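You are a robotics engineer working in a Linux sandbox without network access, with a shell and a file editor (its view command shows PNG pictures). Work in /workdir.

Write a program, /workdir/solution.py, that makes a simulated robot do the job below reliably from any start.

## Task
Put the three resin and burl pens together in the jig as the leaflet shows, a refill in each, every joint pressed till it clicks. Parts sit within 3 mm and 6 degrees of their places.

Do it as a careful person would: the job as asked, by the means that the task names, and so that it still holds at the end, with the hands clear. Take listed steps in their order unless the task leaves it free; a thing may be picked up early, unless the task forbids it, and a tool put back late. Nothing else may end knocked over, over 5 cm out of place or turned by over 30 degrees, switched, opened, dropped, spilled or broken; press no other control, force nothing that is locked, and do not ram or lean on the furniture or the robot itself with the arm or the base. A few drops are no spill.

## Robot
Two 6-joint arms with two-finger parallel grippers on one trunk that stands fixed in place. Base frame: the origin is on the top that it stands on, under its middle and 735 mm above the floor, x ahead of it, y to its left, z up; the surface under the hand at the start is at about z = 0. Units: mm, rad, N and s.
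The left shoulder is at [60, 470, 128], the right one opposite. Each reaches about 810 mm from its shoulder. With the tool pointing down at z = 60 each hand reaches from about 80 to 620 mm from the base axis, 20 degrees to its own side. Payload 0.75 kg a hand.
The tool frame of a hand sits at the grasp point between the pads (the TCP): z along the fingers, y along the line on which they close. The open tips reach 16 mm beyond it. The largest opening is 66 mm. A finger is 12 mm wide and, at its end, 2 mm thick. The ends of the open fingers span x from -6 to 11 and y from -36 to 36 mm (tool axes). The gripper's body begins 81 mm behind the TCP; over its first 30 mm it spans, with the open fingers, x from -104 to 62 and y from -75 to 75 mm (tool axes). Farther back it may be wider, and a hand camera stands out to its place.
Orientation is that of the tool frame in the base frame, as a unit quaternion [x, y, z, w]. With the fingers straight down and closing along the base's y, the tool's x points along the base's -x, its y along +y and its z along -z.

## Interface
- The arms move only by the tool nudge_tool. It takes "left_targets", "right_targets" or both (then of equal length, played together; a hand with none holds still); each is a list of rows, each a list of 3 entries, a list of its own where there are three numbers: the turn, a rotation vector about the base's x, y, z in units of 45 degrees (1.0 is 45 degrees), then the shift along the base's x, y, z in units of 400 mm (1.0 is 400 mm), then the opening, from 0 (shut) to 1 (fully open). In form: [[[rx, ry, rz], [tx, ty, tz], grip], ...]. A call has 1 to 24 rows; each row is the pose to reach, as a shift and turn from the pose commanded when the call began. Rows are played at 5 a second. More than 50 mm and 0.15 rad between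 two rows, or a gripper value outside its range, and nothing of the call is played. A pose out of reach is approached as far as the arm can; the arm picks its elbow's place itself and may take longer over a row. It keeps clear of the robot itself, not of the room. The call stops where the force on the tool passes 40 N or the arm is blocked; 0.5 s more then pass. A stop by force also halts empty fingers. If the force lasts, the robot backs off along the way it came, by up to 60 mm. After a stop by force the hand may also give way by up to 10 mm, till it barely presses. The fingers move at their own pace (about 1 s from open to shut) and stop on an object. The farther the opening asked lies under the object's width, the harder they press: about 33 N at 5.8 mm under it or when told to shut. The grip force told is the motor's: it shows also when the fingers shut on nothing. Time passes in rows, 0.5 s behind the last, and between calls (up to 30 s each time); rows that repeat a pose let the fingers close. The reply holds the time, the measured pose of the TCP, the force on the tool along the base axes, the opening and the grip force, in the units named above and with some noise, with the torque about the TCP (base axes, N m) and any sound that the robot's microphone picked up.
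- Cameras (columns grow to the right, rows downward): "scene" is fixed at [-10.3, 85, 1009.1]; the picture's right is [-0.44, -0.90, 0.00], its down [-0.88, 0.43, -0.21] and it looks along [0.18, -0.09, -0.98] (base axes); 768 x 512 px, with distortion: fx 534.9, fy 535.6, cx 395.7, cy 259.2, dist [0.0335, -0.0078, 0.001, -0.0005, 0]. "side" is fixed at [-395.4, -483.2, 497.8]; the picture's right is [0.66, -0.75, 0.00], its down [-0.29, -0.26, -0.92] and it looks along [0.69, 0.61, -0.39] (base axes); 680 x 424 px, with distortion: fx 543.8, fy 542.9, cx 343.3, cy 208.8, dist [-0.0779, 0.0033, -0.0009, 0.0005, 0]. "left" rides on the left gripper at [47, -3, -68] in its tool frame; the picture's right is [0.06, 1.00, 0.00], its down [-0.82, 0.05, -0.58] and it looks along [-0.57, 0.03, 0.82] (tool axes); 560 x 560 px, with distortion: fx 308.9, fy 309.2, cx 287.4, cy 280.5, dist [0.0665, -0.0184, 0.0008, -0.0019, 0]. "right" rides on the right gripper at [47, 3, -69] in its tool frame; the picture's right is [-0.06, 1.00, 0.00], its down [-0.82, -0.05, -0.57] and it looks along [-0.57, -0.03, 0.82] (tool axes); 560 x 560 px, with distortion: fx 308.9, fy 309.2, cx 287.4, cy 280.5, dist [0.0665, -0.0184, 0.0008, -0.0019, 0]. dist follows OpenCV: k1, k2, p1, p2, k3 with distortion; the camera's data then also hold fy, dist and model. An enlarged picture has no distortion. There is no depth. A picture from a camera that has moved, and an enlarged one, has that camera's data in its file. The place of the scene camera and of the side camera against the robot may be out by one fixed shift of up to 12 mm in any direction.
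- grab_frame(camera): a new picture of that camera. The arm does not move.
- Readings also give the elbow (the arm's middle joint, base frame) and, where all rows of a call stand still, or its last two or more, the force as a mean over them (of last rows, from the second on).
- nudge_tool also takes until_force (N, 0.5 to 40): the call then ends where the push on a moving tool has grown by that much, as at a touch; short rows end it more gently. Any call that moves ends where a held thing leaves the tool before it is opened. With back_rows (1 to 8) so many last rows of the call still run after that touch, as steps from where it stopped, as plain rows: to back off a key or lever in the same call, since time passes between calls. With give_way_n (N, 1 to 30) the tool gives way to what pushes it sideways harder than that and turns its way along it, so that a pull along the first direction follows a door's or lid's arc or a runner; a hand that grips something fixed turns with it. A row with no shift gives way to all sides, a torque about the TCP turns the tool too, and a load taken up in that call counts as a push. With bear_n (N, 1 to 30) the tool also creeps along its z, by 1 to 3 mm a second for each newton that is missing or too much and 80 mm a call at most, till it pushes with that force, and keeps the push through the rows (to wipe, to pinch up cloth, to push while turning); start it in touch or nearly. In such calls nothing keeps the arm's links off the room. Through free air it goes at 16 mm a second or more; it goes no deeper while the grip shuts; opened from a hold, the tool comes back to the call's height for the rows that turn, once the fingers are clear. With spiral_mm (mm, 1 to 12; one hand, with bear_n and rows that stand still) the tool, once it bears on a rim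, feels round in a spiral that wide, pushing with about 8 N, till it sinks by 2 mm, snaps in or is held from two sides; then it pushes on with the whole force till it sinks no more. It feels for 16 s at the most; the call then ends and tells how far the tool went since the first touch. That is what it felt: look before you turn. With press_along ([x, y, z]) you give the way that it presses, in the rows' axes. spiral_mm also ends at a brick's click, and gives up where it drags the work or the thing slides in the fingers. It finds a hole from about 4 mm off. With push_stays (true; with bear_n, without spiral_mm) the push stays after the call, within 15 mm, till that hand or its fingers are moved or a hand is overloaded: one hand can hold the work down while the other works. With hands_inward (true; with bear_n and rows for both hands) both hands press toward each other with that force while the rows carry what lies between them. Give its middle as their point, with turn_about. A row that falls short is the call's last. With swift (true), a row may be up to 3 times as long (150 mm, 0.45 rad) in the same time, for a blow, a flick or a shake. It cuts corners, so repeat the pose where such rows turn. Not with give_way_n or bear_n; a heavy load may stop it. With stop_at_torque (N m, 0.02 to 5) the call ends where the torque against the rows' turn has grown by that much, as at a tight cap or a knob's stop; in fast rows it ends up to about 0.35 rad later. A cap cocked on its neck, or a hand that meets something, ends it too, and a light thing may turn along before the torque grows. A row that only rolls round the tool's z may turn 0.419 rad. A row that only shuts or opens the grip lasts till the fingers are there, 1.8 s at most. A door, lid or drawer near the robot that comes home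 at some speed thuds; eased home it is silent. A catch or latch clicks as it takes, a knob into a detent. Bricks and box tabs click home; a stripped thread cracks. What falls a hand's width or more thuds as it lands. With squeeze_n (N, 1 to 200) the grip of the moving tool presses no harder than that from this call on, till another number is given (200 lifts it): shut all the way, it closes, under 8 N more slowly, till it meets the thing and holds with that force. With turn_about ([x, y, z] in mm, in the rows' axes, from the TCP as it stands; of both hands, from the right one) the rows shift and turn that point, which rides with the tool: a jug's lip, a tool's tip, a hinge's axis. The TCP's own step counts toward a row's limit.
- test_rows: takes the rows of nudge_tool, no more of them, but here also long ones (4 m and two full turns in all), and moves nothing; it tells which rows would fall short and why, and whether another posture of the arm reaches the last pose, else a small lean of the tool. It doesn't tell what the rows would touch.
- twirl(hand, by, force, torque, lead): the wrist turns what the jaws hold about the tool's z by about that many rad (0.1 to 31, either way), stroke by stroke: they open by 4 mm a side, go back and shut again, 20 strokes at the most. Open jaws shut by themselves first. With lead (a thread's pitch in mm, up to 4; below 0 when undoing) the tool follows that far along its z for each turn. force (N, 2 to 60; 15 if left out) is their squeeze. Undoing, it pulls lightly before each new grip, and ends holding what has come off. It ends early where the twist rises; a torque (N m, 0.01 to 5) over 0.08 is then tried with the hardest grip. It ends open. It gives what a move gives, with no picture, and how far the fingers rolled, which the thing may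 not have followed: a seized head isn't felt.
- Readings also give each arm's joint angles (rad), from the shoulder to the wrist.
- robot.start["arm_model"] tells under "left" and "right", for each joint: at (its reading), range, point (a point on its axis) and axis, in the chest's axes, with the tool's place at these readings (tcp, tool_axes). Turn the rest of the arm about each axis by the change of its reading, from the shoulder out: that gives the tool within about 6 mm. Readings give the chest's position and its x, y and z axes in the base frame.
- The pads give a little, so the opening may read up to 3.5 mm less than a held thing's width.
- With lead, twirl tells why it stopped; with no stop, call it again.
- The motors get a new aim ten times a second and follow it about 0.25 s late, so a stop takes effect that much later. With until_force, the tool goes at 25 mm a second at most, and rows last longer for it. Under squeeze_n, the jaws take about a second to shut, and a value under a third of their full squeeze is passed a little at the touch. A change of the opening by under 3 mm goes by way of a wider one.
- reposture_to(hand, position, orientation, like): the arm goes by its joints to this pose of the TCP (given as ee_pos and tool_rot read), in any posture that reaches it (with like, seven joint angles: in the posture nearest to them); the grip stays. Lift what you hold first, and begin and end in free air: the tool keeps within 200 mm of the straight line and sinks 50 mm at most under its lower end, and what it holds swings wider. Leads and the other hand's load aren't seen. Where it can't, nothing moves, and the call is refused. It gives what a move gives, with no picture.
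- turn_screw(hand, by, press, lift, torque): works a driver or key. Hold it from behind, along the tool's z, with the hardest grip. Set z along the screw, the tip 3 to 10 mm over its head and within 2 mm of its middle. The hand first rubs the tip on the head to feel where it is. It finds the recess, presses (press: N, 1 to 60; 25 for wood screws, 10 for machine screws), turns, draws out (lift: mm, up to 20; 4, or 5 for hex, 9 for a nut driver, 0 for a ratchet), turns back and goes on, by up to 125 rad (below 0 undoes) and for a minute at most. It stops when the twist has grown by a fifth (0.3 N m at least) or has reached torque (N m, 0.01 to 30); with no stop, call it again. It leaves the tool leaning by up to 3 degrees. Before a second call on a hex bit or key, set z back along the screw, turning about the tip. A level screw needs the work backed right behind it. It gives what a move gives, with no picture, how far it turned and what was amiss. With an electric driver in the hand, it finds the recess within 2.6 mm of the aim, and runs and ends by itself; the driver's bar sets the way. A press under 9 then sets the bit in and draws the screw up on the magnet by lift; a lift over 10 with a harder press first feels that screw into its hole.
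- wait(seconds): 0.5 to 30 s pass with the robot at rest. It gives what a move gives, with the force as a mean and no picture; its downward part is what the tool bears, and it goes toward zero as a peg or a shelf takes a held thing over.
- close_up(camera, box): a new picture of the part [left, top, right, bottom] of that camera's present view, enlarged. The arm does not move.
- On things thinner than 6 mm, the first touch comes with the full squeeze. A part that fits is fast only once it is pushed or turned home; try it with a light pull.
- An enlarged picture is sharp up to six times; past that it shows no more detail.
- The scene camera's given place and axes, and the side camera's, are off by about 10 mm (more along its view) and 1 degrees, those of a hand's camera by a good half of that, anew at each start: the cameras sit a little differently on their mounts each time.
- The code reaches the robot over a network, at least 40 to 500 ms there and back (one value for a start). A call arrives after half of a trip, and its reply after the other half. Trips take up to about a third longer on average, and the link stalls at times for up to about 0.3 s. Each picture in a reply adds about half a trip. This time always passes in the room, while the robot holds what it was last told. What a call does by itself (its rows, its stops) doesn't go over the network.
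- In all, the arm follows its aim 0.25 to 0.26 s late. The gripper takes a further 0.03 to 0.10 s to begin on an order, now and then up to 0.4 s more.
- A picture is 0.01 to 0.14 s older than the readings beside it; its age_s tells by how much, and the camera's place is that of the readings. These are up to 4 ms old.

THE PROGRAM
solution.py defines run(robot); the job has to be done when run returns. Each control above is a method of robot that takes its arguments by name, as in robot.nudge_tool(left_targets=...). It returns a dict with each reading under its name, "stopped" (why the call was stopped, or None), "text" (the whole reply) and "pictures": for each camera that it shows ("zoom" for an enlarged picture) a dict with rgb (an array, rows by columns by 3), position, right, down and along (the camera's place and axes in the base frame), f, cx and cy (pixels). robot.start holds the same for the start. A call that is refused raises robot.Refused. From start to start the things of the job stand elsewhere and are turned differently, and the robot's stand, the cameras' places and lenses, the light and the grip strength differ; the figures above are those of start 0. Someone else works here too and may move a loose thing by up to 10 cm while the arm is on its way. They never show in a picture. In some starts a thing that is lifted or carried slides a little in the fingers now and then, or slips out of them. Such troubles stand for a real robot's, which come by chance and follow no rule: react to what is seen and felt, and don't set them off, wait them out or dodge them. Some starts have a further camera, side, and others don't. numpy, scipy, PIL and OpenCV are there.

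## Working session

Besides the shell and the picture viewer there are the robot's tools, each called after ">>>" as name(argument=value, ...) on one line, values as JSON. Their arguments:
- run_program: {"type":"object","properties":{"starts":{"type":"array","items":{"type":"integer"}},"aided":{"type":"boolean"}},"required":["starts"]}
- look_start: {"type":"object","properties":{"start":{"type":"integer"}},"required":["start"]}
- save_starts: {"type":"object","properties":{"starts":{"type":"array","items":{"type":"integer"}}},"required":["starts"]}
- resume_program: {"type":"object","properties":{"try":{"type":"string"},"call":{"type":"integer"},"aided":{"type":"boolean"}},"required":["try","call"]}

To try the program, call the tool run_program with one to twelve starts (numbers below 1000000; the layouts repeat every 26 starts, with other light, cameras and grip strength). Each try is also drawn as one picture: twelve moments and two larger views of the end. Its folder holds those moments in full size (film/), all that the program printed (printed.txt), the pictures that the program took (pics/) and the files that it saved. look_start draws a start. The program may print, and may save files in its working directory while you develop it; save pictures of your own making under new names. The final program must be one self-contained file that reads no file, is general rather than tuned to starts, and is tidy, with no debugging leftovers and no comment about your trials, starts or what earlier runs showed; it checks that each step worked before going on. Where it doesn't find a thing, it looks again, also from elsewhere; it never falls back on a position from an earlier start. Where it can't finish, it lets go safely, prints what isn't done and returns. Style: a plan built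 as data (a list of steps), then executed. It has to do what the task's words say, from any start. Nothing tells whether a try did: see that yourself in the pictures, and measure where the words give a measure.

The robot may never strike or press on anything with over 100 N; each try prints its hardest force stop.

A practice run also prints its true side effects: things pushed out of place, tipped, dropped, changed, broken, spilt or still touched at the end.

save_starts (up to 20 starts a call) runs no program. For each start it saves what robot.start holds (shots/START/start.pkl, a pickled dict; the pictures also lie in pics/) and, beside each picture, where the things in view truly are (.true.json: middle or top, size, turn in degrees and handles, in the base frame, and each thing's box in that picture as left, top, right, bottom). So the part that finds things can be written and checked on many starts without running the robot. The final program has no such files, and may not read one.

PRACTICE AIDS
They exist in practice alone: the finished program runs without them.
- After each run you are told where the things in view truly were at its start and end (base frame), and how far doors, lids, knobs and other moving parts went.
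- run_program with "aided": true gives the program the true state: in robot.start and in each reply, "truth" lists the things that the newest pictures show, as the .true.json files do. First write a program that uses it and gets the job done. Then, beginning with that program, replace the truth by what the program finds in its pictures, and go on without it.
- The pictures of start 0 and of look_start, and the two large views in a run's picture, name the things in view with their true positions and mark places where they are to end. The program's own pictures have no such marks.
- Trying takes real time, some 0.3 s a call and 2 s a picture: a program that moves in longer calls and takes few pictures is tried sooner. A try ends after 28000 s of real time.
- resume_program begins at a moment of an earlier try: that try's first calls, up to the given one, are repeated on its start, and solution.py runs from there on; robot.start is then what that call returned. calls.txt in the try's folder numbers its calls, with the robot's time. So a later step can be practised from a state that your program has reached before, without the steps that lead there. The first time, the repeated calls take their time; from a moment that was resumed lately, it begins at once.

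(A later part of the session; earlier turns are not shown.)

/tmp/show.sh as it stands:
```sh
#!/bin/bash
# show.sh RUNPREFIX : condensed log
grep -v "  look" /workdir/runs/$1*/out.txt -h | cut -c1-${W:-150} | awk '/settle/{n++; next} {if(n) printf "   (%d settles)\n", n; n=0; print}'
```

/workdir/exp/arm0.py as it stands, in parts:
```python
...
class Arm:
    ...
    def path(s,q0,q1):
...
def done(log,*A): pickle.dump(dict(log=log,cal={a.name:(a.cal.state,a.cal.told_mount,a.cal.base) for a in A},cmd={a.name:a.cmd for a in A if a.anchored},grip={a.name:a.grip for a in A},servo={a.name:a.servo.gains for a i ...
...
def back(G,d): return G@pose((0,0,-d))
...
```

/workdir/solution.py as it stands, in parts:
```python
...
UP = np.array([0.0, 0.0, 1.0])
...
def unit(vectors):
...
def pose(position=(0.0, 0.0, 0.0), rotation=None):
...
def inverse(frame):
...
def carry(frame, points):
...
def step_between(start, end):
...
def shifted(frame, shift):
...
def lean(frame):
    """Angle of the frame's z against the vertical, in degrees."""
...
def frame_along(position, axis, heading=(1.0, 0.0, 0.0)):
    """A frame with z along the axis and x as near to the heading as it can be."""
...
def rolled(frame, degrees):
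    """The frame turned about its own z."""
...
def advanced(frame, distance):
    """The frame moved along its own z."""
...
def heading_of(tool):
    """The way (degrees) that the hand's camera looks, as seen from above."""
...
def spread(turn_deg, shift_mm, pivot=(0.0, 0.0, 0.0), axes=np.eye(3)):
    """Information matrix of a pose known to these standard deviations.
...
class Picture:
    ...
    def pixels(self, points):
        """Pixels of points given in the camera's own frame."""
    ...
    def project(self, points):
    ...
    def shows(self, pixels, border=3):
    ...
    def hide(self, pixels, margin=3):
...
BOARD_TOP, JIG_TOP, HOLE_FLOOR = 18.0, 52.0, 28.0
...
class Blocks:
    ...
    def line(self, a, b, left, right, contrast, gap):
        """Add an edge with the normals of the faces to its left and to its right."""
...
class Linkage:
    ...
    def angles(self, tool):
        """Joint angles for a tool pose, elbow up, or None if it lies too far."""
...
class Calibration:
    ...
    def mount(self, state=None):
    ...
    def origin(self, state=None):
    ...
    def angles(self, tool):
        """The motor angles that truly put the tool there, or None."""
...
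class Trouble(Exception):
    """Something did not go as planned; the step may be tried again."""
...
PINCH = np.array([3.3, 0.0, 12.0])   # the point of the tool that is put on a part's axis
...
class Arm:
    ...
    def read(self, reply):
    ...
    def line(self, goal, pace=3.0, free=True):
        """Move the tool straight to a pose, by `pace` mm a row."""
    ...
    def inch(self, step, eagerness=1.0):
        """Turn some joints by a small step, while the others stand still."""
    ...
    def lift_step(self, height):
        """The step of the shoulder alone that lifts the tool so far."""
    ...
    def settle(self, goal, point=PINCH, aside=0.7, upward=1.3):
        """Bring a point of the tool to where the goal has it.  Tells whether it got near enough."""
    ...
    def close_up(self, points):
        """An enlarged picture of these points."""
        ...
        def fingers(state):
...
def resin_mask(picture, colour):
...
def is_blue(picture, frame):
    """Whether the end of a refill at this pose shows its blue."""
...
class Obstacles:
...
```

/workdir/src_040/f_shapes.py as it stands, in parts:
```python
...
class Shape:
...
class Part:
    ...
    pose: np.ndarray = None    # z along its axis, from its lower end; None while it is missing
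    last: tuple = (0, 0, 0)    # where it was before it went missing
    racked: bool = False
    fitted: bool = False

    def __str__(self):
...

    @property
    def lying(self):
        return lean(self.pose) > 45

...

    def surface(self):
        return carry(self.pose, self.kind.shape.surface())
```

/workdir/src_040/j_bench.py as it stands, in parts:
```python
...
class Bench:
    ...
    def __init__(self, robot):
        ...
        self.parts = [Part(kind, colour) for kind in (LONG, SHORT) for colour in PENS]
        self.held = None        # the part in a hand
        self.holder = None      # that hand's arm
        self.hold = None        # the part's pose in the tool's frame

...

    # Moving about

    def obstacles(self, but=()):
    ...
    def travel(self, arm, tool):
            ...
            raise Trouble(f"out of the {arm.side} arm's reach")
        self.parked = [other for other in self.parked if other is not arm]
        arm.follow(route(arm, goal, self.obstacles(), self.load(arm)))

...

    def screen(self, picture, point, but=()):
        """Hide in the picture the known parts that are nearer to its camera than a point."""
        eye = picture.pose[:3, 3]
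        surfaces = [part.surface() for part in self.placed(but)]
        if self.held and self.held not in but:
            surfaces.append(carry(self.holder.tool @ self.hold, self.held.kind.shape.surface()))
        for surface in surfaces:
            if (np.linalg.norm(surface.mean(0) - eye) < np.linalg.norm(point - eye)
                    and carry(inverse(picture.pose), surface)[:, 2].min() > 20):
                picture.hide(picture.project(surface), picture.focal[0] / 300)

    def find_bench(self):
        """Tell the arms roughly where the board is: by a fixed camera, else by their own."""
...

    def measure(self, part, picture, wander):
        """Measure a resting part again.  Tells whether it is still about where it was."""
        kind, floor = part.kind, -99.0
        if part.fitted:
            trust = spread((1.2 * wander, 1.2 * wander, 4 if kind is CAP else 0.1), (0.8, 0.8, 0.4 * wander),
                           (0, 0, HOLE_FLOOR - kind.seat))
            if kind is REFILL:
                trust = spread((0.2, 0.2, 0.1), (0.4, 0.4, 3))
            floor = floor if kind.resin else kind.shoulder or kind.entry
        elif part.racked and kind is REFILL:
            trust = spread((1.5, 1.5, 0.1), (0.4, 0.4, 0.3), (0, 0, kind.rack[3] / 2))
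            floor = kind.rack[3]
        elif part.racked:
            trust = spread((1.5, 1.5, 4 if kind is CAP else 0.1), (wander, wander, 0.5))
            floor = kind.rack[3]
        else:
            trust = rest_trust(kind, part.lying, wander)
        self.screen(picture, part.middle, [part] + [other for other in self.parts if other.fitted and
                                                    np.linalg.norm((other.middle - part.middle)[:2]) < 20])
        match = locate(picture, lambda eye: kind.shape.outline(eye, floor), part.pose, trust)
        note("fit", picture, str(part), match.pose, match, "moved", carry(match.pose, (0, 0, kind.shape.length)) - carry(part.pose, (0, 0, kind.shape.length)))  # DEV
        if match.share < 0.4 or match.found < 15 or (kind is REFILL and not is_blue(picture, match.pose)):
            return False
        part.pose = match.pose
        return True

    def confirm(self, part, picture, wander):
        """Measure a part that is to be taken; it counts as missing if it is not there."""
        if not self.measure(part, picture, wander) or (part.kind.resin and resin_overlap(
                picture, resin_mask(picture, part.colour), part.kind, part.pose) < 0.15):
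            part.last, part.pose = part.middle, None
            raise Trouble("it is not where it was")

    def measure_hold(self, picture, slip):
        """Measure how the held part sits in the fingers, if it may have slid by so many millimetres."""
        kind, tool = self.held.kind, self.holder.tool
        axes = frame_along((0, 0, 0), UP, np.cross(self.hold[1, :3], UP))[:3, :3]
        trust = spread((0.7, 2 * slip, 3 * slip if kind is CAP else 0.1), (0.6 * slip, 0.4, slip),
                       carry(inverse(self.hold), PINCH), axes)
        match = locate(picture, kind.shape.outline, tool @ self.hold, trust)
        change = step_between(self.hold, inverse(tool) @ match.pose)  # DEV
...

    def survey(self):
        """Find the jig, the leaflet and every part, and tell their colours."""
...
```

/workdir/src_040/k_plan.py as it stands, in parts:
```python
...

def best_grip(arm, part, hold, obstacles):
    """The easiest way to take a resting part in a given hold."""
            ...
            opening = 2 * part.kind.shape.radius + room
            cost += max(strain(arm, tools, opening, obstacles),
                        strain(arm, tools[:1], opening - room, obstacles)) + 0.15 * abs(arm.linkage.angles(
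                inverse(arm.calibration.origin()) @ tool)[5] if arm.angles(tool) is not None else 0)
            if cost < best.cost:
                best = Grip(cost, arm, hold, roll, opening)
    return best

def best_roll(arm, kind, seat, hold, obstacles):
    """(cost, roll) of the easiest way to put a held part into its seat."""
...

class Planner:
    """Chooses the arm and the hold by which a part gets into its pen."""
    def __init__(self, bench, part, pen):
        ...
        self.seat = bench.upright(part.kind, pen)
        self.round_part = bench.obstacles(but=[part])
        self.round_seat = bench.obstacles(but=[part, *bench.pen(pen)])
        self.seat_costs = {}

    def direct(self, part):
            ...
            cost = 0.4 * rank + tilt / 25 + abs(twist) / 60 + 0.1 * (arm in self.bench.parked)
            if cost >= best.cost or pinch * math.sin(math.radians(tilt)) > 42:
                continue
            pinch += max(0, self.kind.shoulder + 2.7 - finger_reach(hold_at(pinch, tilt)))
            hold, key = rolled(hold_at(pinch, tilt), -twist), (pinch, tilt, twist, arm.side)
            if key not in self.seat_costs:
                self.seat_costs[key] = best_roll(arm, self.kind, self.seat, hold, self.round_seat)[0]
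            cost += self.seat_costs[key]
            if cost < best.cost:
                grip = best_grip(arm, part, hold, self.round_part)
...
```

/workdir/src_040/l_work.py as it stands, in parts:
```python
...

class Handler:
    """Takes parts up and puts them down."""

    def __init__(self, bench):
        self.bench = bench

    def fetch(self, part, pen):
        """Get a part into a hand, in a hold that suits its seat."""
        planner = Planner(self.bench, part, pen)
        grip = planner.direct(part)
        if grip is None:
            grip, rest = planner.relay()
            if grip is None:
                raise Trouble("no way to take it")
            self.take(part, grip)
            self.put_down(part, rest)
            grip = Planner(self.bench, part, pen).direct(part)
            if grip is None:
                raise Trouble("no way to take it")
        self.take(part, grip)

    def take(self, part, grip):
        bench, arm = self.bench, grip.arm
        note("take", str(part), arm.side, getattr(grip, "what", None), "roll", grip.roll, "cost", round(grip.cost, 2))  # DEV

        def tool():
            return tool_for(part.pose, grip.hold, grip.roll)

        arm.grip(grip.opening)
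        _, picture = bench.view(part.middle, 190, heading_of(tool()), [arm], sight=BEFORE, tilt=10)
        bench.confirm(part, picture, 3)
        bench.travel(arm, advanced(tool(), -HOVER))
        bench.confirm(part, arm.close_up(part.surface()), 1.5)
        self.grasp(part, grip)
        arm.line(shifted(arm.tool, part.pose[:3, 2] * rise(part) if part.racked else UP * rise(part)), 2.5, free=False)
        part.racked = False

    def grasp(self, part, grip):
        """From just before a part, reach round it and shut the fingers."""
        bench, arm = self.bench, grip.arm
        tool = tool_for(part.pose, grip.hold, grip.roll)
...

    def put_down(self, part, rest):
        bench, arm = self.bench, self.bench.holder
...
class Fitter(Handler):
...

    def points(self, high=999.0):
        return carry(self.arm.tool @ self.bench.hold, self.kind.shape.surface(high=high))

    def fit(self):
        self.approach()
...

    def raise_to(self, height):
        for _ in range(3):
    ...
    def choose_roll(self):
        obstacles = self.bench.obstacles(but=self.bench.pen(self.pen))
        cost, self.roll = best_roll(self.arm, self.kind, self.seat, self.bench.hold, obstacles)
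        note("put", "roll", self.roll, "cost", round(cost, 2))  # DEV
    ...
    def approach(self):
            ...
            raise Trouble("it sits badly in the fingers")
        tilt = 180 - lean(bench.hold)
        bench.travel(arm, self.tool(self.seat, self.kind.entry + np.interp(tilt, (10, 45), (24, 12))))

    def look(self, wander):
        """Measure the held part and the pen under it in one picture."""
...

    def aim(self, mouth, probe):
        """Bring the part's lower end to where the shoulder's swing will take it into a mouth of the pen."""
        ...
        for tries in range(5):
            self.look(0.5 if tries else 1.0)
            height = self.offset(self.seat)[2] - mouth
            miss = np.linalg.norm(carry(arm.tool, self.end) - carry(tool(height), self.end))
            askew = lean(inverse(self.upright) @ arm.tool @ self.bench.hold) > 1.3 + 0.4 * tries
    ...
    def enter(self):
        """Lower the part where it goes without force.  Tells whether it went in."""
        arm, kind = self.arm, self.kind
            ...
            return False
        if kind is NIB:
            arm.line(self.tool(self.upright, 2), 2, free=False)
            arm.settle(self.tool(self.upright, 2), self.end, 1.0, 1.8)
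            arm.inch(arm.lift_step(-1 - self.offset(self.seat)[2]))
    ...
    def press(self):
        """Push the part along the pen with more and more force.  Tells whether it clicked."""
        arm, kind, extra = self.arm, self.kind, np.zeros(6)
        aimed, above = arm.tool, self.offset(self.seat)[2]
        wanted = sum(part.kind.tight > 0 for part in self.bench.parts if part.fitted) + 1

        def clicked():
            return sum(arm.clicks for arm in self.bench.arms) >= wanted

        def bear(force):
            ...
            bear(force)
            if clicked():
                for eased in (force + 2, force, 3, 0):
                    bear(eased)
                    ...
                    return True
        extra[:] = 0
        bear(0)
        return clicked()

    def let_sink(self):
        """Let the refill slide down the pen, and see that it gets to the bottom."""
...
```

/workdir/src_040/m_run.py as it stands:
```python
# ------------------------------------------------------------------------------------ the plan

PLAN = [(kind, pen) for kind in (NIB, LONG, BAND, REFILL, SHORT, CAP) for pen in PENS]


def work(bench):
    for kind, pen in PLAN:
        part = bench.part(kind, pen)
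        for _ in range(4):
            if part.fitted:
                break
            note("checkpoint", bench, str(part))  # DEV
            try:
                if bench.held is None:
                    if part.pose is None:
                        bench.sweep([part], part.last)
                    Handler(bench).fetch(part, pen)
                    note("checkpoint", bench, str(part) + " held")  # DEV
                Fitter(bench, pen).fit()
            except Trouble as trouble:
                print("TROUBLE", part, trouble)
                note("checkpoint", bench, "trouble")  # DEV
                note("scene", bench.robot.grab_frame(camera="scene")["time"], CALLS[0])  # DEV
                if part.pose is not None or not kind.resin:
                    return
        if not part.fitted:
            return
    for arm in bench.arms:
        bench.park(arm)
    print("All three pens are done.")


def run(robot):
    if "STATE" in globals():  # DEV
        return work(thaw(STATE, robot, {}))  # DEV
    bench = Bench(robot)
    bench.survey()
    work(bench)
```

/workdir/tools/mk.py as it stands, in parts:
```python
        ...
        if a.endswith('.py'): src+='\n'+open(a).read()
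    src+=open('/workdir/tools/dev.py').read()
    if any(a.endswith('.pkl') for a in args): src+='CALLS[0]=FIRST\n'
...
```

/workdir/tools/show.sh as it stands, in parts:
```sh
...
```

```bash
cd /workdir && python3 - <<'EOF'
import sys; sys.path.insert(0,'tools')
from ed import *
J='src/j_bench.py'
sub(J,'''        self.held = None        # the part in a hand
''','''        self.clicks = dict.fromkeys(PENS, 0)
        self.active = self.arms[0]
        self.held = None        # the part in a hand
''','''    # Moving about
''','''    def clicks_in(self, pen):
        """How many of a pen's joints are fast, counting for it what was heard since the last call."""
        for arm in self.arms:
            self.clicks[pen] += arm.clicks
            arm.clicks = 0
        return self.clicks[pen]

    def pen_at(self, point):
        """The parts of the pen that stands at a point."""
        return [part for part in self.placed() if part.fitted and np.linalg.norm((part.middle - point)[:2]) < 25]

    # Moving about
''','''        self.parked = [other for other in self.parked if other is not arm]
''','''        self.active, self.parked = arm, [other for other in self.parked if other is not arm]
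''')
cut(J,'    def screen(','    def find_bench(','''    def screen(self, picture, point, but=()):
        """Hide in the picture the known parts that are nearer to its camera than a point."""
        eye = picture.pose[:3, 3]
        surfaces = [part.surface() for part in self.placed(but)]
        if self.held and self.held not in but:
            surfaces.append(carry(self.holder.tool @ self.hold, self.held.kind.shape.surface()))
        for surface in surfaces:
            ahead = surface[carry(inverse(picture.pose), surface)[:, 2] > 12]
            if len(ahead) > 3 and np.linalg.norm(surface.mean(0) - eye) < np.linalg.norm(point - eye):
                picture.hide(picture.project(ahead), picture.focal[0] / 300)

''')
cut(J,'    def measure(self','    def survey(','''    def measure(self, part, picture, wander):
        """Measure a resting part again.  Tells whether it is still about where it was."""
        def trust(wander):
            twist = 4 if kind is CAP else 0.1
            if part.fitted and kind is REFILL:
                return spread((0.2, 0.2, twist), (0.4, 0.4, 2 * wander))
            if part.fitted:
                return spread((1.2 * wander, 1.2 * wander, twist), (0.8, 0.8, 0.4 * wander),
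                              (0, 0, HOLE_FLOOR - kind.seat))
            if part.racked and kind is REFILL:
                return spread((wander, wander, twist), (0.4, 0.4, 0.3), (0, 0, kind.rack[3] / 2))
            if part.racked:
                return spread((1.5, 1.5, twist), (wander, wander, 0.5))
            return rest_trust(kind, part.lying, wander)

        kind, pen = part.kind, self.pen_at(part.middle) if part.fitted else []
        floor = (kind.shoulder or kind.entry if part.fitted and not kind.resin
                 else kind.rack[3] if part.racked else -99.0)
        self.screen(picture, part.middle, [part, *pen])
        match = relocate(picture, lambda eye: kind.shape.outline(eye, floor), part.pose, trust, wander)
        note("fit", picture, str(part), match.pose, match, "moved", carry(match.pose, (0, 0, kind.shape.length)) - carry(part.pose, (0, 0, kind.shape.length)))  # DEV
        if match.share < 0.4 or match.found < 15 or (kind is REFILL and not is_blue(picture, match.pose)):
            return False
        part.pose = match.pose
        for other in pen if kind is not REFILL else ():
            other.pose = advanced(match.pose, other.pose[2, 3] - match.pose[2, 3])
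        return True

    def confirm(self, part, arm, wander):
        """Look closely at a part that is to be taken; it counts as missing if it is not there."""
        before = part.middle
        picture = arm.close_up(part.surface())
        there = self.measure(part, picture, wander)
        if there and part.kind.resin and np.linalg.norm(part.middle - before) > 6:
            there = resin_overlap(picture, resin_mask(picture, part.colour), part.kind, part.pose) > 0.3
        if not there:
            part.lose()
            raise Trouble("it is not where it was")

    def measure_hold(self, picture, slip, floor=-99.0):
        """Measure how the held part sits in the fingers, if it may have slid by so many millimetres."""
        def trust(slip):
            return spread((0.7, 2 * slip, 3 * slip if kind is CAP else 0.1), (0.6 * slip, 0.4, slip),
                          carry(inverse(self.hold), PINCH), axes)

        kind, tool = self.held.kind, self.holder.tool
        axes = frame_along((0, 0, 0), UP, np.cross(self.hold[1, :3], UP))[:3, :3]
        self.screen(picture, carry(tool, PINCH), [self.held, *self.pen_at(carry(tool, PINCH))])
        match = relocate(picture, lambda eye: kind.shape.outline(eye, floor), tool @ self.hold, trust, slip)
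        change = step_between(self.hold, inverse(tool) @ match.pose)  # DEV
        note("fit", picture, "held " + str(self.held), match.pose, match, "change", np.degrees(change[:3]), change[3:])  # DEV
        if match.share < 0.4 or match.found < 15:
            return False
        self.hold = inverse(tool) @ match.pose
        return True

''')
F='src/f_shapes.py'
sub(F,'''    last: tuple = (0, 0, 0)    # where it was before it went missing
    racked: bool = False
    fitted: bool = False
''','''    last: np.ndarray = None    # its pose before it went missing
    racked: bool = False
    fitted: bool = False
    tried: tuple = ()          # poses of the tool with which it has been worked on
''','''    def surface(self):
        return carry(self.pose, self.kind.shape.surface())
''','''    def surface(self):
        return carry(self.pose, self.kind.shape.surface())

    def lose(self):
        self.last, self.pose, self.fitted = self.pose, None, False

    def staleness(self, tool):
        """How often the tool has been in about this pose for it."""
        steps = [step_between(before, tool) for before in self.tried]
        return sum(np.linalg.norm(step[:3]) < 0.3 and np.linalg.norm(step[3:]) < 20 for step in steps)
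''')
K='src/k_plan.py'
sub(K,'''            cost += max(strain(arm, tools, opening, obstacles),
                        strain(arm, tools[:1], opening - room, obstacles)) + 0.15 * abs(arm.linkage.angles(
                inverse(arm.calibration.origin()) @ tool)[5] if arm.angles(tool) is not None else 0)
            if cost < best.cost:
''','''            cost += max(strain(arm, tools, opening, obstacles), strain(arm, tools[:1], opening - room, obstacles))
            if cost < best.cost:
                cost += (0.15 * abs(arm.angles(tool)[5]) + part.staleness(tool)
                         + blindness(arm, tools[1], carry(tool, PINCH), obstacles))
            if cost < best.cost:
''','''def best_grip(''','''def blindness(arm, tool, point, obstacles):
    """How much is in the way between the hand's camera and a point."""
    eye = carry(tool, arm.calibration.mount()[:3, 3])
    sight = np.linspace(eye, point + 25 * unit(eye - point), 12)
    return 2.5 * max(0, 1 - obstacles.distances(sight).min() / 10)


def sees_below(arm, hold):
    """Whether the hand's camera sees the mouth under a part in this hold."""
    return arm.lens.shows(arm.lens.pixels(carry(inverse(arm.calibration.mount()) @ hold, -22 * UP)), 12)


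def best_grip(''')
cut(K,'def best_roll(','class Planner','''def best_roll(arm, part, seat, hold, obstacles):
    """(cost, roll) of the easiest way to put a held part into its seat."""
    kind, options = part.kind, []
    mouth = carry(seat, UP * kind.entry)
    for roll in [0] if kind is CAP else range(-180, 180, 10):
        tool = tool_for(seat, hold, roll)
        tools = [shifted(tool, UP * (kind.entry + 12)), tool, advanced(tool, -HOVER)]
        if kind is REFILL:
            tools[1:] = [shifted(tool, UP * (kind.entry - 24))]
        cost = strain(arm, tools, 2 * kind.shape.radius + RELEASE, obstacles)
        if cost < math.inf:
            outward = unit((tool[:3, 3] - carry(arm.calibration.origin(), arm.linkage.shoulder)) * (1, 1, 0))
            cost += (0.8 * (tool[:3, 1] @ outward) ** 2 + 0.3 * max(0, tool[:3, 0] @ outward)
                     + blindness(arm, shifted(tools[0], -8 * UP), mouth, obstacles) + part.staleness(tool))
        options.append((cost, roll))
    return min(options)


''')
sub(K,'''        self.round_part = bench.obstacles(but=[part])
        self.round_seat = bench.obstacles(but=[part, *bench.pen(pen)])
''','''        self.round_seat = bench.obstacles(but=[part, *bench.pen(pen)])
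        self.round_part = self.round_seat if part.fitted else bench.obstacles(but=[part])
''','''            if cost >= best.cost or pinch * math.sin(math.radians(tilt)) > 42:
                continue
''','','''            if key not in self.seat_costs:
                self.seat_costs[key] = best_roll(arm, self.kind, self.seat, hold, self.round_seat)[0]
            cost += self.seat_costs[key]
''','''            if cost >= best.cost or not sees_below(arm, hold):
                continue
            if key not in self.seat_costs:
                self.seat_costs[key] = best_roll(arm, self.part, self.seat, hold, self.round_seat)[0]
            cost += 0 if part.fitted else self.seat_costs[key]
''')
L='src/l_work.py'
cut(L,'class Handler:','    def put_down(','''class Handler:
    """Takes a part up and puts it down."""

    def __init__(self, bench, kind, pen):
        self.bench, self.kind, self.pen, self.part = bench, kind, pen, bench.part(kind, pen)

    @property
    def arm(self):
        return self.bench.active

    def points(self, high=999.0):
        """Points on the held part, up to a height."""
        return carry(self.arm.tool @ self.bench.hold, self.kind.shape.surface(high=high))

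    def fetch(self):
        """Get the part into a hand, in a hold that suits its seat."""
        planner = Planner(self.bench, self.part, self.pen)
        grip = planner.direct(self.part)
        if grip is None:
            grip, rest = planner.relay()
            self.take(grip)
            self.lift()
            self.put_down(rest)
            grip = Planner(self.bench, self.part, self.pen).direct(self.part)
        self.take(grip)
        self.lift()

    def take(self, grip):
        """Look at the part, reach round it and shut the fingers."""
        def tool():
            return tool_for(part.pose, grip.hold, grip.roll)

        if grip is None:
            raise Trouble("there is no way to take it")
        bench, arm, part = self.bench, grip.arm, self.part
        note("take", str(part), arm.side, getattr(grip, "what", None), "roll", grip.roll, "cost", round(grip.cost, 2))  # DEV
        part.tried += (tool(),)
        arm.grip(grip.opening)
        bench.view(part.middle, 190, heading_of(tool()), [arm], sight=BEFORE, tilt=10)
        bench.confirm(part, arm, 2)
        bench.travel(arm, advanced(tool(), -HOVER))
        bench.confirm(part, arm, 1.2)
        arm.line(advanced(tool(), -3), 3)
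        arm.line(tool(), 1)
        arm.settle(tool(), aside=0.9)
        hold = inverse(arm.tool) @ rolled(part.pose, grip.roll)
        pinch = carry(inverse(hold), PINCH)[2]
        arm.grip(0)
        note("width", arm.width, "hold error", step_between(grip.hold, hold)[3:])  # DEV
        if not -4.5 < arm.width - 2 * self.kind.shape.radius_at(pinch) < 2 or arm.width < 2:
            raise Trouble("the grip missed")
        bench.held, bench.holder = part, arm
        bench.hold = shifted(hold, (0, -carry(hold, UP * pinch)[1], 0))

    def lift(self):
        part, way = self.part, self.part.pose[:3, 2] if self.part.racked else UP
        self.arm.line(shifted(self.arm.tool, way * rise(part)), 2.5, free=False)
        part.racked = False

    def let_go(self):
        """Open the fingers round the held part, which stays where it is, and draw the hand back."""
        bench, arm = self.bench, self.arm
        if bench.held:
            self.part.pose = arm.tool @ bench.hold
        arm.grip(2 * self.kind.shape.radius + RELEASE)
        bench.held = bench.holder = None
        arm.line(advanced(arm.tool, -HOVER), 3)
        arm.command = None

    def recover(self):
        """See what the hand still holds, and get it clear of the work."""
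        bench, arm = self.bench, self.arm
        if bench.held:
            arm.grip(0)
            if arm.width < 2:
                self.part.pose, self.part.racked = arm.tool @ bench.hold, False
                self.part.lose()
                bench.held = bench.holder = None
        if bench.held and not self.part.fitted:
            arm.line(shifted(arm.tool, UP * 35), 3, free=False)
        elif arm not in bench.parked:
            self.let_go()

''')
cut(L,'    def put_down(','    @property\n    def upright','''    def put_down(self, rest):
        bench, arm = self.bench, self.arm
        bench.view(rest.frame[:3, 3], 190, heading_of(tool_for(rest.frame, bench.hold, rest.roll)), [arm], sight=ASIDE)
        bench.measure_hold(arm.close_up(self.points()), 2.5)
        tool = tool_for(rest.frame, bench.hold, rest.roll)
        bench.travel(arm, shifted(tool, UP * 20))
        arm.line(shifted(tool, UP * 3), 2)
        arm.inch(arm.lift_step(tool[2, 3] - 1.5 - arm.tool[2, 3]))
        self.let_go()
        self.part.pose = rest.frame


class Fitter(Handler):
    """Puts a part into its seat."""

    def __init__(self, bench, kind, pen):
        super().__init__(bench, kind, pen)
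        below = [part for part in bench.pen(pen) if part is not self.part and part.kind is not REFILL]
        self.base = below[-1] if below else None
        self.joints = sum(part.kind.tight > 0 for part in (*below, self.part))
        self.roll = 0

''')
cut(L,'    def points(self, high=999.0):\n        return carry(self.arm.tool @ self.bench.hold, self.kind.shape.surface(high=high))\n\n    def fit','    def raise_to','''    def clicked(self):
        return self.bench.clicks_in(self.pen) >= self.joints

    def fit(self):
        """Do what is still to be done for the part, from wherever it is."""
        if self.part.pose is None:
            Finder(self.bench, self.part, self.pen).find()
        if not self.part.fitted:
            if not self.bench.held:
                self.fetch()
                note("checkpoint", self.bench, str(self.part) + " held")  # DEV
            self.insert()
        if self.kind is REFILL:
            self.let_sink()
        else:
            self.secure()

    def insert(self):
        self.approach()
        for mouth in sorted({self.kind.entry, self.kind.tight} - {0}, reverse=True):
            for probe in PROBES:
                self.aim(mouth, probe)
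                if self.press() if mouth == self.kind.tight else self.enter():
                    break
                self.raise_to(mouth + 5)
            else:
                raise Trouble("it does not go in")
        self.part.fitted = True

''')
sub(L,'best_roll(self.arm, self.kind, self.seat,','best_roll(self.arm, self.part, self.seat,',
'''        tilt = 180 - lean(bench.hold)
''','''        self.part.tried += (self.tool(self.seat, 0),)
        tilt = 180 - lean(bench.hold)
''')
cut(L,'    def look(self, wander)','    def aim(','''    def look(self, wander, floor=-99.0):
        """Measure the held part and the pen under it in one picture.  Tells whether the pen showed."""
        bench = self.bench
        mouth = self.base.surface() if self.base else carry(self.seat, UP * self.kind.entry) + 12 * np.eye(3)
        picture = self.arm.close_up(np.vstack([self.points(99 if self.kind is REFILL else 45), mouth]))
        if not bench.measure_hold(picture, 0.6 * wander, floor):
            raise Trouble("it slid in the fingers")
        return not self.base or bench.measure(self.base, picture, wander)

''')
sub(L,'''            self.look(0.5 if tries else 1.0)
            height = self.offset(self.seat)[2] - mouth
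''','''            if not self.look(0.5 if tries else 1.0) and tries:
                raise Trouble("its pen is not as it was")
            height = self.offset(self.seat)[2] - mouth
''','''        if kind is NIB:
            arm.line(self.tool(self.upright, 2), 2, free=False)
''','''        if kind is REFILL:
            self.look(1.0, floor=depth + 10)
            axis = arm.tool @ self.bench.hold
            return np.linalg.norm(carry(inverse(axis) @ self.seat, UP * kind.entry)[:2]) < 3.5
        if kind is NIB:
            arm.line(self.tool(self.upright, 2), 2, free=False)
''','''Tells whether it clicked."""''','''Tells whether it went in."""''',
'''        wanted = sum(part.kind.tight > 0 for part in self.bench.parts if part.fitted) + 1

        def clicked():
            return sum(arm.clicks for arm in self.bench.arms) >= wanted
''','','''            if clicked():
                for eased''','''            if self.clicked():
                for eased''','''                if clicked():
                    return True''','''                if self.clicked():
                    return True''','''        extra[:] = 0
        bear(0)
        return clicked()
''','''        extra[:] = 0
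        bear(0)
        return self.clicked() or self.offset(self.seat)[2] < kind.tight - 3
''')
cut(L,'    def let_sink(',None,'''    def retake(self):
        """Take hold of the part where it is in its pen."""
        grip = Planner(self.bench, self.part, self.pen).direct(self.part)
        self.take(grip)
        self.roll = grip.roll

    def let_sink(self):
        """Let the refill slide down the pen, and see that it gets to the bottom."""
        bench, part = self.bench, self.part
        if not bench.held and carry(inverse(self.seat), part.pose[:3, 3])[2] > 3:
            self.retake()
            self.arm.inch(self.arm.lift_step(5))
        if bench.held:
            self.let_go()
        if not Finder(bench, part, self.pen).in_pen(heading_of(self.arm.tool), [self.arm]):
            part.lose()
            raise Trouble("it is not in its pen")
        note("refill at", carry(inverse(self.seat), part.pose[:3, 3]))  # DEV
        if carry(inverse(self.seat), part.pose[:3, 3])[2] > 3:
            raise Trouble("it has not sunk")

    def stands_well(self):
        """Whether the part stands straight enough: a cap for good, another one for the next step."""
        top = UP * self.kind.shape.length
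        off = carry(inverse(self.upright), carry(self.part.pose, top)) - top
        twist = math.degrees(step_between(self.upright, self.part.pose)[2]) * (self.kind is CAP)
        note("stands", off, round(twist, 1))  # DEV
        return np.linalg.norm(off[:2]) < (1.5 if self.kind is CAP else 4) and off[2] < 3 and abs(twist) < 4.5

    def secure(self):
        """Let go with the joint fast and the pen upright; take hold again as long as either is amiss."""
        bench, part = self.bench, self.part
        for attempt in range(4):
            if not bench.held:
                self.retake()
                if self.kind.tight and not self.clicked():
                    self.press()
            self.arm.settle(self.tool(self.upright, self.offset(self.upright)[2]),
                            aside=0.7 if self.kind is CAP else 1.2, upward=2.5)
            self.let_go()
            part.pose = self.upright
            bench.confirm(part, self.arm, 1.5)
            if self.clicked() and (self.stands_well() or attempt == 3):
                return
        raise Trouble("it has not clicked")

    def check(self):
        """Look at the finished pen from afar, and set it straight if it leans."""
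        bench = self.bench
        _, picture = bench.view(self.part.middle, 170, 0, bench.arms, sight=BEFORE, tilt=12)
        bench.screen(picture, bench.jig[:3, 3])
        bench.find_jig(picture)
        bench.confirm(self.part, self.arm, 1.5)
        if not (self.stands_well() and self.clicked()):
            self.secure()


''')
open('src/k_seek.py','w').write('''# ------------------------------------------------------------------------------------ seeking

class Finder:
    """Looks for a part that has gone missing."""

    def __init__(self, bench, part, pen):
        self.bench, self.part, self.kind, self.pen = bench, part, part.kind, pen

    def find(self):
        bench, part = self.bench, self.part
        if part.last is not None:
            beside_pen = np.linalg.norm((part.last - bench.upright(self.kind, self.pen))[:2, 3]) < 25
            if self.in_pen(0, bench.arms) if beside_pen else self.where_it_was():
                return
        part.racked = False
        if self.kind.resin:
            bench.sweep([part], (0, 0, 0) if part.last is None else part.last[:3, 3])
        if part.pose is None:
            raise Trouble("it is nowhere in sight")

    def where_it_was(self):
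        """Look at its last place once more, from the side."""
        bench, part = self.bench, self.part
        if part.last[2, 3] > (self.kind.rack[2] if part.racked else BOARD_TOP + self.kind.shape.radius) + 5:
            return False
        part.pose = part.last
        arm, _ = bench.view(part.middle, 190, 45 - 90 * (part.middle[1] > 0), bench.arms, sight=BEFORE, tilt=24)
        try:
            bench.confirm(part, arm, 3)
        except Trouble:
            return False
        return True

    def in_pen(self, heading, arms):
        """Look whether it is in its pen, at whatever height."""
        bench, part, kind = self.bench, self.part, self.kind
        below = [other for other in bench.pen(self.pen) if other is not part and other.kind is not REFILL]
        part.pose, part.fitted, part.racked = bench.upright(kind, self.pen), True, False
        span = [carry(part.pose, UP * height) for height in (kind.entry - 40, kind.shape.length + kind.entry / 2)]
        arm, _ = bench.view(np.mean(span, axis=0), 190, heading, arms, sight=BEFORE, tilt=36)
        picture = arm.close_up(np.vstack([point + 12 * np.vstack([np.eye(3), -np.eye(3)]) for point in span]))
        if below:
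            bench.measure(below[-1], picture, 1.5)
        seat = advanced(below[-1].pose, kind.seat - below[-1].kind.seat) if below else part.pose
        seat = frame_along(seat[:3, 3], seat[:3, 2], bench.jig[:3, 0])
        for height in range(0, 70, 5) if kind is REFILL else range(0, int(kind.tight) + 1, 4):
            part.pose = advanced(seat, height)
            if (kind is not REFILL or is_blue(picture, part.pose)) and bench.measure(part, picture, 1.5):
                return True
        part.pose, part.fitted = None, False
        return False


''')
open('src/m_run.py','w').write('''# ------------------------------------------------------------------------------------ the plan

# The leaflet's steps, each for all three pens, and then a last look at each pen.
PLAN = ([(Fitter.fit, kind, pen) for kind in (NIB, LONG, BAND, REFILL, SHORT, CAP) for pen in PENS]
        + [(Fitter.check, CAP, pen) for pen in PENS])
ATTEMPTS = 5


def attempted(bench, action):
    """Do something; returns the trouble that it ran into, or None."""
    try:
        action()
    except (Trouble, bench.robot.Refused) as trouble:
        return trouble
    return None


def perform(bench, action, kind, pen):
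    """Carry out a step of the plan, with fresh attempts after troubles.  Returns the last trouble."""
    for _ in range(ATTEMPTS):
        fitter = Fitter(bench, kind, pen)
        note("checkpoint", bench, str(fitter.part) + " " + action.__name__)  # DEV
        trouble = attempted(bench, lambda: (action if fitter.part.fitted else Fitter.fit)(fitter))
        if trouble is None:
            break
        print("TROUBLE", fitter.part, trouble)  # DEV
        note("checkpoint", bench, "trouble")  # DEV
        attempted(bench, fitter.recover)
    return trouble


def work(bench):
    undone = {}
    for action, kind, pen in PLAN:
        if "STATE" in globals() and action is Fitter.fit and bench.part(kind, pen).fitted and bench.held is not bench.part(kind, pen): continue  # DEV
        if pen not in undone:
            trouble = perform(bench, action, kind, pen)
            if trouble:
                undone[pen] = f"Not done: the {pen} pen, from its {kind.name} on ({trouble})."
                return print(undone[pen])  # DEV
    for arm in bench.arms:
        attempted(bench, lambda: bench.park(arm))
    print("\\n".join(undone.values()) or "All three pens are done.")


def run(robot):
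    if "STATE" in globals():  # DEV
        return work(upgrade(thaw(STATE, robot, {})))  # DEV
    bench = Bench(robot)
    bench.survey()
    work(bench)
''')
open('tools/dev.py','a').write('''
def upgrade(bench):
    if not hasattr(bench, 'clicks'):
        bench.clicks = {pen: sum(p.kind.tight > 0 for p in bench.pen(pen)) for pen in PENS}
        for arm in bench.arms: arm.clicks = 0
        bench.active = bench.holder or next((a for a in bench.arms if a not in bench.parked), bench.arms[0])
        for p in bench.parts: p.last = None
    return bench
''')
EOF
python3 tools/mk.py runs/040_start1/state_0354.pkl && python3 -m pyflakes solution.py 2>/dev/null | head; python3 -c "import ast;ast.parse(open('solution.py').read())"
```

```text
(no output)
```

>>> resume_program(try="040_start1", call=354)

```text
start 1: the program ran to its end; ended at 707 s after 24 calls; force stops 0; side effects: none; picture: runs/041_start1/film.png
truly, at the start (base frame, mm): gold nib middle [217.0, -15.0, 41.0], turned -90.0 degrees; ink refill middle [363.0, -336.0, 71.0], turned -90.0 degrees; silver nib middle [217.0, 37.0, 41.0], turned -90.0 degrees; ink refill middle [364.0, -388.0, 71.0], turned -90.0 degrees; black nib middle [217.0, 89.0, 41.0], turned -90.0 degrees; ink refill middle [364.0, -439.0, 71.0], turned -90.0 degrees; long teal barrel middle [361.0, -237.0, 47.0], turned -101.0 degrees; gold band middle [363.0, 89.0, 38.0], turned -90.0 degrees; short teal barrel middle [185.0, -415.0, 39.0], turned -96.0 degrees; gold clip cap middle [215.0, -387.0, 46.0], turned -90.0 degrees; long red barrel middle [427.0, 114.0, 47.0], turned 81.0 degrees; silver band middle [363.0, -15.0, 38.0], turned -90.0 degrees; short red barrel middle [400.0, -71.0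, 39.0], turned 71.0 degrees; silver clip cap middle [215.0, -439.0, 46.0], turned -90.0 degrees; long purple barrel middle [379.0, 162.0, 29.0], turned -177.0 degrees; black band middle [363.0, 37.0, 38.0], turned -90.0 degrees
truly, at the end (base frame, mm): gold nib middle [271.0, -113.0, 49.0], turned -107.0 degrees; ink refill middle [271.0, -113.0, 111.0], turned -62.0 degrees; silver nib middle [271.0, -175.0, 49.0], turned -117.0 degrees; ink refill middle [364.0, -388.0, 71.0], turned -90.0 degrees; black nib middle [271.0, -237.0, 49.0], turned -116.0 degrees; ink refill middle [364.0, -439.0, 71.0], turned -90.0 degrees; long teal barrel middle [271.0, -113.0, 91.0], turned -96.0 degrees; gold band middle [271.0, -113.0, 129.0], turned -97.0 degrees; short teal barrel middle [185.0, -415.0, 39.0], turned -96.0 degrees; gold clip cap middle [215.0, -387.0, 46.0], turned -90.0 degrees; long red barrel middle [271.0, -175.0, 91.0], turned 53.0 degrees; silver band middle [271.0, -175.0, 129.0], turned -108.0 degrees; short red barrel middle [400.0, -71.0, 39.0], turned 71.0 degrees; silver clip cap middle [215.0, -439.0, 46.0], turned -90.0 degrees; long purple barrel middle [271.0, -237.0, 91.0], turned -151.0 degrees; black band middle [271.0, -237.0, 129.0], turned -108.0 degrees
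Traceback (most recent call last):
AttributeError: 'Picture' object has no attribute 'hidden'. Did you mean: 'hide'?
```

```bash
cd /workdir && cat >> tools/dev.py <<'EOF'
_upgrade = upgrade
def upgrade(bench):
    for arm in bench.arms: arm.lens.hidden = np.zeros((560, 560), np.uint8)
    return _upgrade(bench)
EOF
tools/show.sh 041 | head -40; python3 tools/mk.py runs/040_start1/state_0354.pkl
```

```text
== checkpoint 354 teal refill fit cpu 1
   put roll 60 cost 0.0
   fit 357 held teal refill 37/77 [ 39.   31.8 200.5] axis [ -6.  -10.5] change [ 0.  -0.1  0. ] [-0.1  0.   0.5]
   fit 357 jig 65/76 [ 0.   0.3 -0. ] axis [0. 0.] 0.0
   fit 358 gold band 166/178 [-19.   62.3 111.3] axis [ 0.1 -0.2] moved [0.  0.5 0. ]
   put roll 60 cost 0.0
   fit 360 held teal refill 57/77 [-18.9  61.2 169.4] axis [-0.1 -0.1] change [-0.  0. -0.] [-0. -0.  0.]
   fit 360 gold band 141/196 [-18.9  61.8 111.3] axis [-0.  -0.4] moved [-0.  -0.6 -0. ]
   aim 2.9 24.1 
   (5 settles)
   fit 366 held teal refill 54/80 [-19.8  61.6 150.3] axis [0.4 0.1] change [ 0.  0. -0.] [-0.1  0.  -0. ]
   fit 366 gold band 124/170 [-18.8  62.  111.3] axis [ 0.1 -0.2] moved [0.1 0.4 0. ]
   aim 0.8 5.0 
   (2 settles)
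   fit 368 held teal refill 53/78 [-19.8  61.4 150.3] axis [0.4 0.2] change [-0.  0.  0.] [-0. -0.  0.]
   fit 368 gold band 123/166 [-18.8  62.  111.3] axis [ 0.1 -0.1] moved [0.1 0.1 0. ]
   aim 0.7 5.0 
   dip [-0.7 -1.  -6.9]
   dip [ -0.9  -1.2 -12.9]
   dip [ -0.5  -0.6 -20.4]
   fit 372 held teal refill 27/49 [-19.6  61.5 124.8] axis [2.3 3.5] change [0.  0.3 0. ] [-0.4 -0.  -0.2]
   fit 372 gold band 107/140 [-18.7  62.7 111.3] axis [0.2 0.6] moved [0.1 1.  0. ]
   fit 378 gold band 109/168 [-18.7  62.  111.2] axis [0.2 0.2] moved [ 0.  -0.9 -0.1]
   fit 378 teal refill 63/80 [-18.8  61.8  61.8] axis [0.2 0.1] moved [ 0.1 -0.2  0.5]
   refill at [ 0.  -0.1  0.5]
== checkpoint 378 red refill fit cpu 3
Traceback (most recent call last):
  File "solution.py", line 2313, in run
    try: _run(Counted(robot))
         ~~~~^^^^^^^^^^^^^^^^
  File "solution.py", line 2239, in run
    return work(upgrade(thaw(STATE, robot, {})))  # DEV
  File "solution.py", line 2228, in work
    trouble = perform(bench, action, kind, pen)
  File "solution.py", line 2214, in perform
    trouble = attempted(bench, lambda: (action if fitter.part.fitted else Fitter.fit)(fitter))
  File "solution.py", line 2203, in attempted
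    action()
    ~~~~~~^^
  File "solution.py", line 2214, in <lambda>
```

>>> resume_program(try="040_start1", call=354)

```text
start 1: the program ran to its end; ended at 1520 s after 492 calls; force stops 0; side effects: none; picture: runs/042_start1/film.png
truly, at the start (base frame, mm): gold nib middle [217.0, -15.0, 41.0], turned -90.0 degrees; ink refill middle [363.0, -336.0, 71.0], turned -90.0 degrees; silver nib middle [217.0, 37.0, 41.0], turned -90.0 degrees; ink refill middle [364.0, -388.0, 71.0], turned -90.0 degrees; black nib middle [217.0, 89.0, 41.0], turned -90.0 degrees; ink refill middle [364.0, -439.0, 71.0], turned -90.0 degrees; long teal barrel middle [361.0, -237.0, 47.0], turned -101.0 degrees; gold band middle [363.0, 89.0, 38.0], turned -90.0 degrees; short teal barrel middle [185.0, -415.0, 39.0], turned -96.0 degrees; gold clip cap middle [215.0, -387.0, 46.0], turned -90.0 degrees; long red barrel middle [427.0, 114.0, 47.0], turned 81.0 degrees; silver band middle [363.0, -15.0, 38.0], turned -90.0 degrees; short red barrel middle [400.0, -71.0, 39.0], turned 71.0 degrees; silver clip cap middle [215.0, -439.0, 46.0], turned -90.0 degrees; long purple barrel middle [379.0, 162.0, 29.0], turned -177.0 degrees; black band middle [363.0, 37.0, 38.0], turned -90.0 degrees
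truly, at the end (base frame, mm): gold nib middle [271.0, -112.0, 49.0], turned -106.0 degrees; silver nib middle [271.0, -175.0, 49.0], turned -117.0 degrees; ink refill middle [271.0, -175.0, 111.0], turned -54.0 degrees; black nib middle [271.0, -237.0, 49.0], turned -123.0 degrees; ink refill middle [270.0, -237.0, 111.0], turned -31.0 degrees; long teal barrel middle [271.0, -112.0, 91.0], turned -94.0 degrees; gold band middle [270.0, -113.0, 129.0], turned -96.0 degrees; short teal barrel middle [270.0, -113.0, 152.0], turned -7.0 degrees; gold clip cap middle [268.0, -112.0, 164.0], turned -89.0 degrees; long red barrel middle [271.0, -175.0, 91.0], turned 53.0 degrees; silver band middle [271.0, -175.0, 129.0], turned -108.0 degrees; short red barrel middle [271.0, -175.0, 152.0], turned 74.0 degrees; silver clip cap middle [269.0, -175.0, 164.0], turned -90.0 degrees; long purple barrel middle [271.0, -237.0, 91.0], turned -158.0 degrees; black band middle [271.0, -237.0, 129.0], turned -115.0 degrees; short purple barrel middle [270.0, -237.0, 152.0], turned 27.0 degrees
TROUBLE purple refill it is not where it was
All three pens are done.
```

```bash
cd /workdir && tools/show.sh 042 | grep -n "TROUBLE" ; tools/show.sh 042 | grep -B6 -A14 "TROUBLE" ; tools/show.sh 042 | grep "stands\|heard\|==" | cut -c1-70 | tr '\n' ';' 
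```

```text
59:TROUBLE purple refill it is not where it was
   fit 415 red refill 60/78 [-18.8   0.8  62.8] axis [0.2 0.5] moved [-0.1  0.1  1.3]
   refill at [-0.1  0.   1.3]
== checkpoint 415 purple refill fit cpu 5
   take purple refill right (70, 0, 0) roll 15 cost 0.02
   fit 419 purple refill 48/85 [  73.2 -263.8   21.9] axis [-1.  -0.8] moved [-1.5 -1.2 -0.1]
   fit 421 purple refill 44/85 [  73.2 -263.8   21.8] axis [-0.8 -0.8] moved [ 0.4 -0.1 -0.1]
TROUBLE purple refill it is not where it was
== checkpoint 421 trouble cpu 5
== checkpoint 423 purple refill fit cpu 5
   fit 427 purple refill 55/79 [  72.5 -264.    22. ] axis [ 1.7 -0.2] moved [4.1 0.8 0.1]
   take purple refill right (70, 0, 0) roll -15 cost 0.06
   fit 431 purple refill 45/85 [  72.6 -264.    22.1] axis [ 1.7 -0.3] moved [ 0.  -0.1  0.1]
   fit 433 purple refill 45/85 [  72.6 -264.    22.2] axis [ 1.7 -0.2] moved [-0.1  0.1  0.1]
   (1 settles)
   width 4.0 hold error [0.5 0.7 0.5]
== checkpoint 437 purple refill held cpu 6
   put roll 50 cost 0.0
   fit 440 held purple refill 59/81 [  33.3 -104.2  202.1] axis [-7.9 -9.4] change [-0.2 -0.3  0. ] [ 0.5 -0.2 -0.4]
   fit 440 jig 209/231 [ 0.   0.4 -0.2] axis [-0. -0.] 0.0
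   fit 441 black band 158/179 [-18.8 -61.6 111.5] axis [ 0.  -0.3] moved [ 0.1  0.9 -0. ]
   put roll 50 cost 0.0
== checkpoint 354 teal refill fit cpu 0;== checkpoint 385 red refill fit cpu 2;== checkpoint 395 red refill held cpu 3;== checkpoint 415 purple refill fit cpu 5;== checkpoint 421 trouble cpu 5;== checkpoint 423 purple refill fit cpu 5;== checkpoint 437 purple refill held cpu 6;== checkpoint 458 teal short barrel fit cpu 8;== checkpoint 501 teal short barrel held cpu 9;   ! call 528 ['heard: snap'] None;   stands [ 0.2 -0.5 -0.4] 0.0;== checkpoint 535 red short barrel fit cpu 11;== checkpoint 546 red short barrel held cpu 11;   ! call 569 ['heard: snap'] None;   stands [-0.2 -1.8 -0.7] 0.0;== checkpoint 576 purple short barrel fit cpu 13;== checkpoint 587 purple short barrel held cpu 14;   ! call 642 ['heard: snap'] None;   ! call 646 ['heard: pop'] None;   ! call 647 ['heard: snap'] None;   stands [-7.6 -3.9 -0.6] 0.0;   stands [-0.8 -0.5 -0.3] 0.0;== checkpoint 668 gold clip cap fit cpu 18;== checkpoint 680 gold clip cap held cpu 18;   ! call 704 ['heard: snap'] None;   stands [ 0.1 -1.6 -0.2] -0.2;   ! call 723 ['heard: pop'] None;   ! call 724 ['heard: snap'] None;   stands [-1.   0.  -0.4] 0.5;== checkpoint 726 silver clip cap fit cpu 20;== checkpoint 737 silver clip cap held cpu 20;   ! call 781 ['heard: snap'] None;   stands [ 0.1 -0.2 -0.1] -0.2;== checkpoint 789 black clip cap fit cpu 22;== checkpoint 800 black clip cap held cpu 22;   ! call 827 ['heard: snap'] None;   stands [-0.4 -0.4 -0.4] 0.4;== checkpoint 835 gold clip cap check cpu 24;   stands [-1.   0.6 -0.4] 0.0;== checkpoint 839 silver clip cap check cpu 24;   stands [-0.1 -0.3 -0.3] 0.2;== checkpoint 842 black clip cap check cpu 24;   stands [-0.3  0.  -0.6] 0.6;
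```

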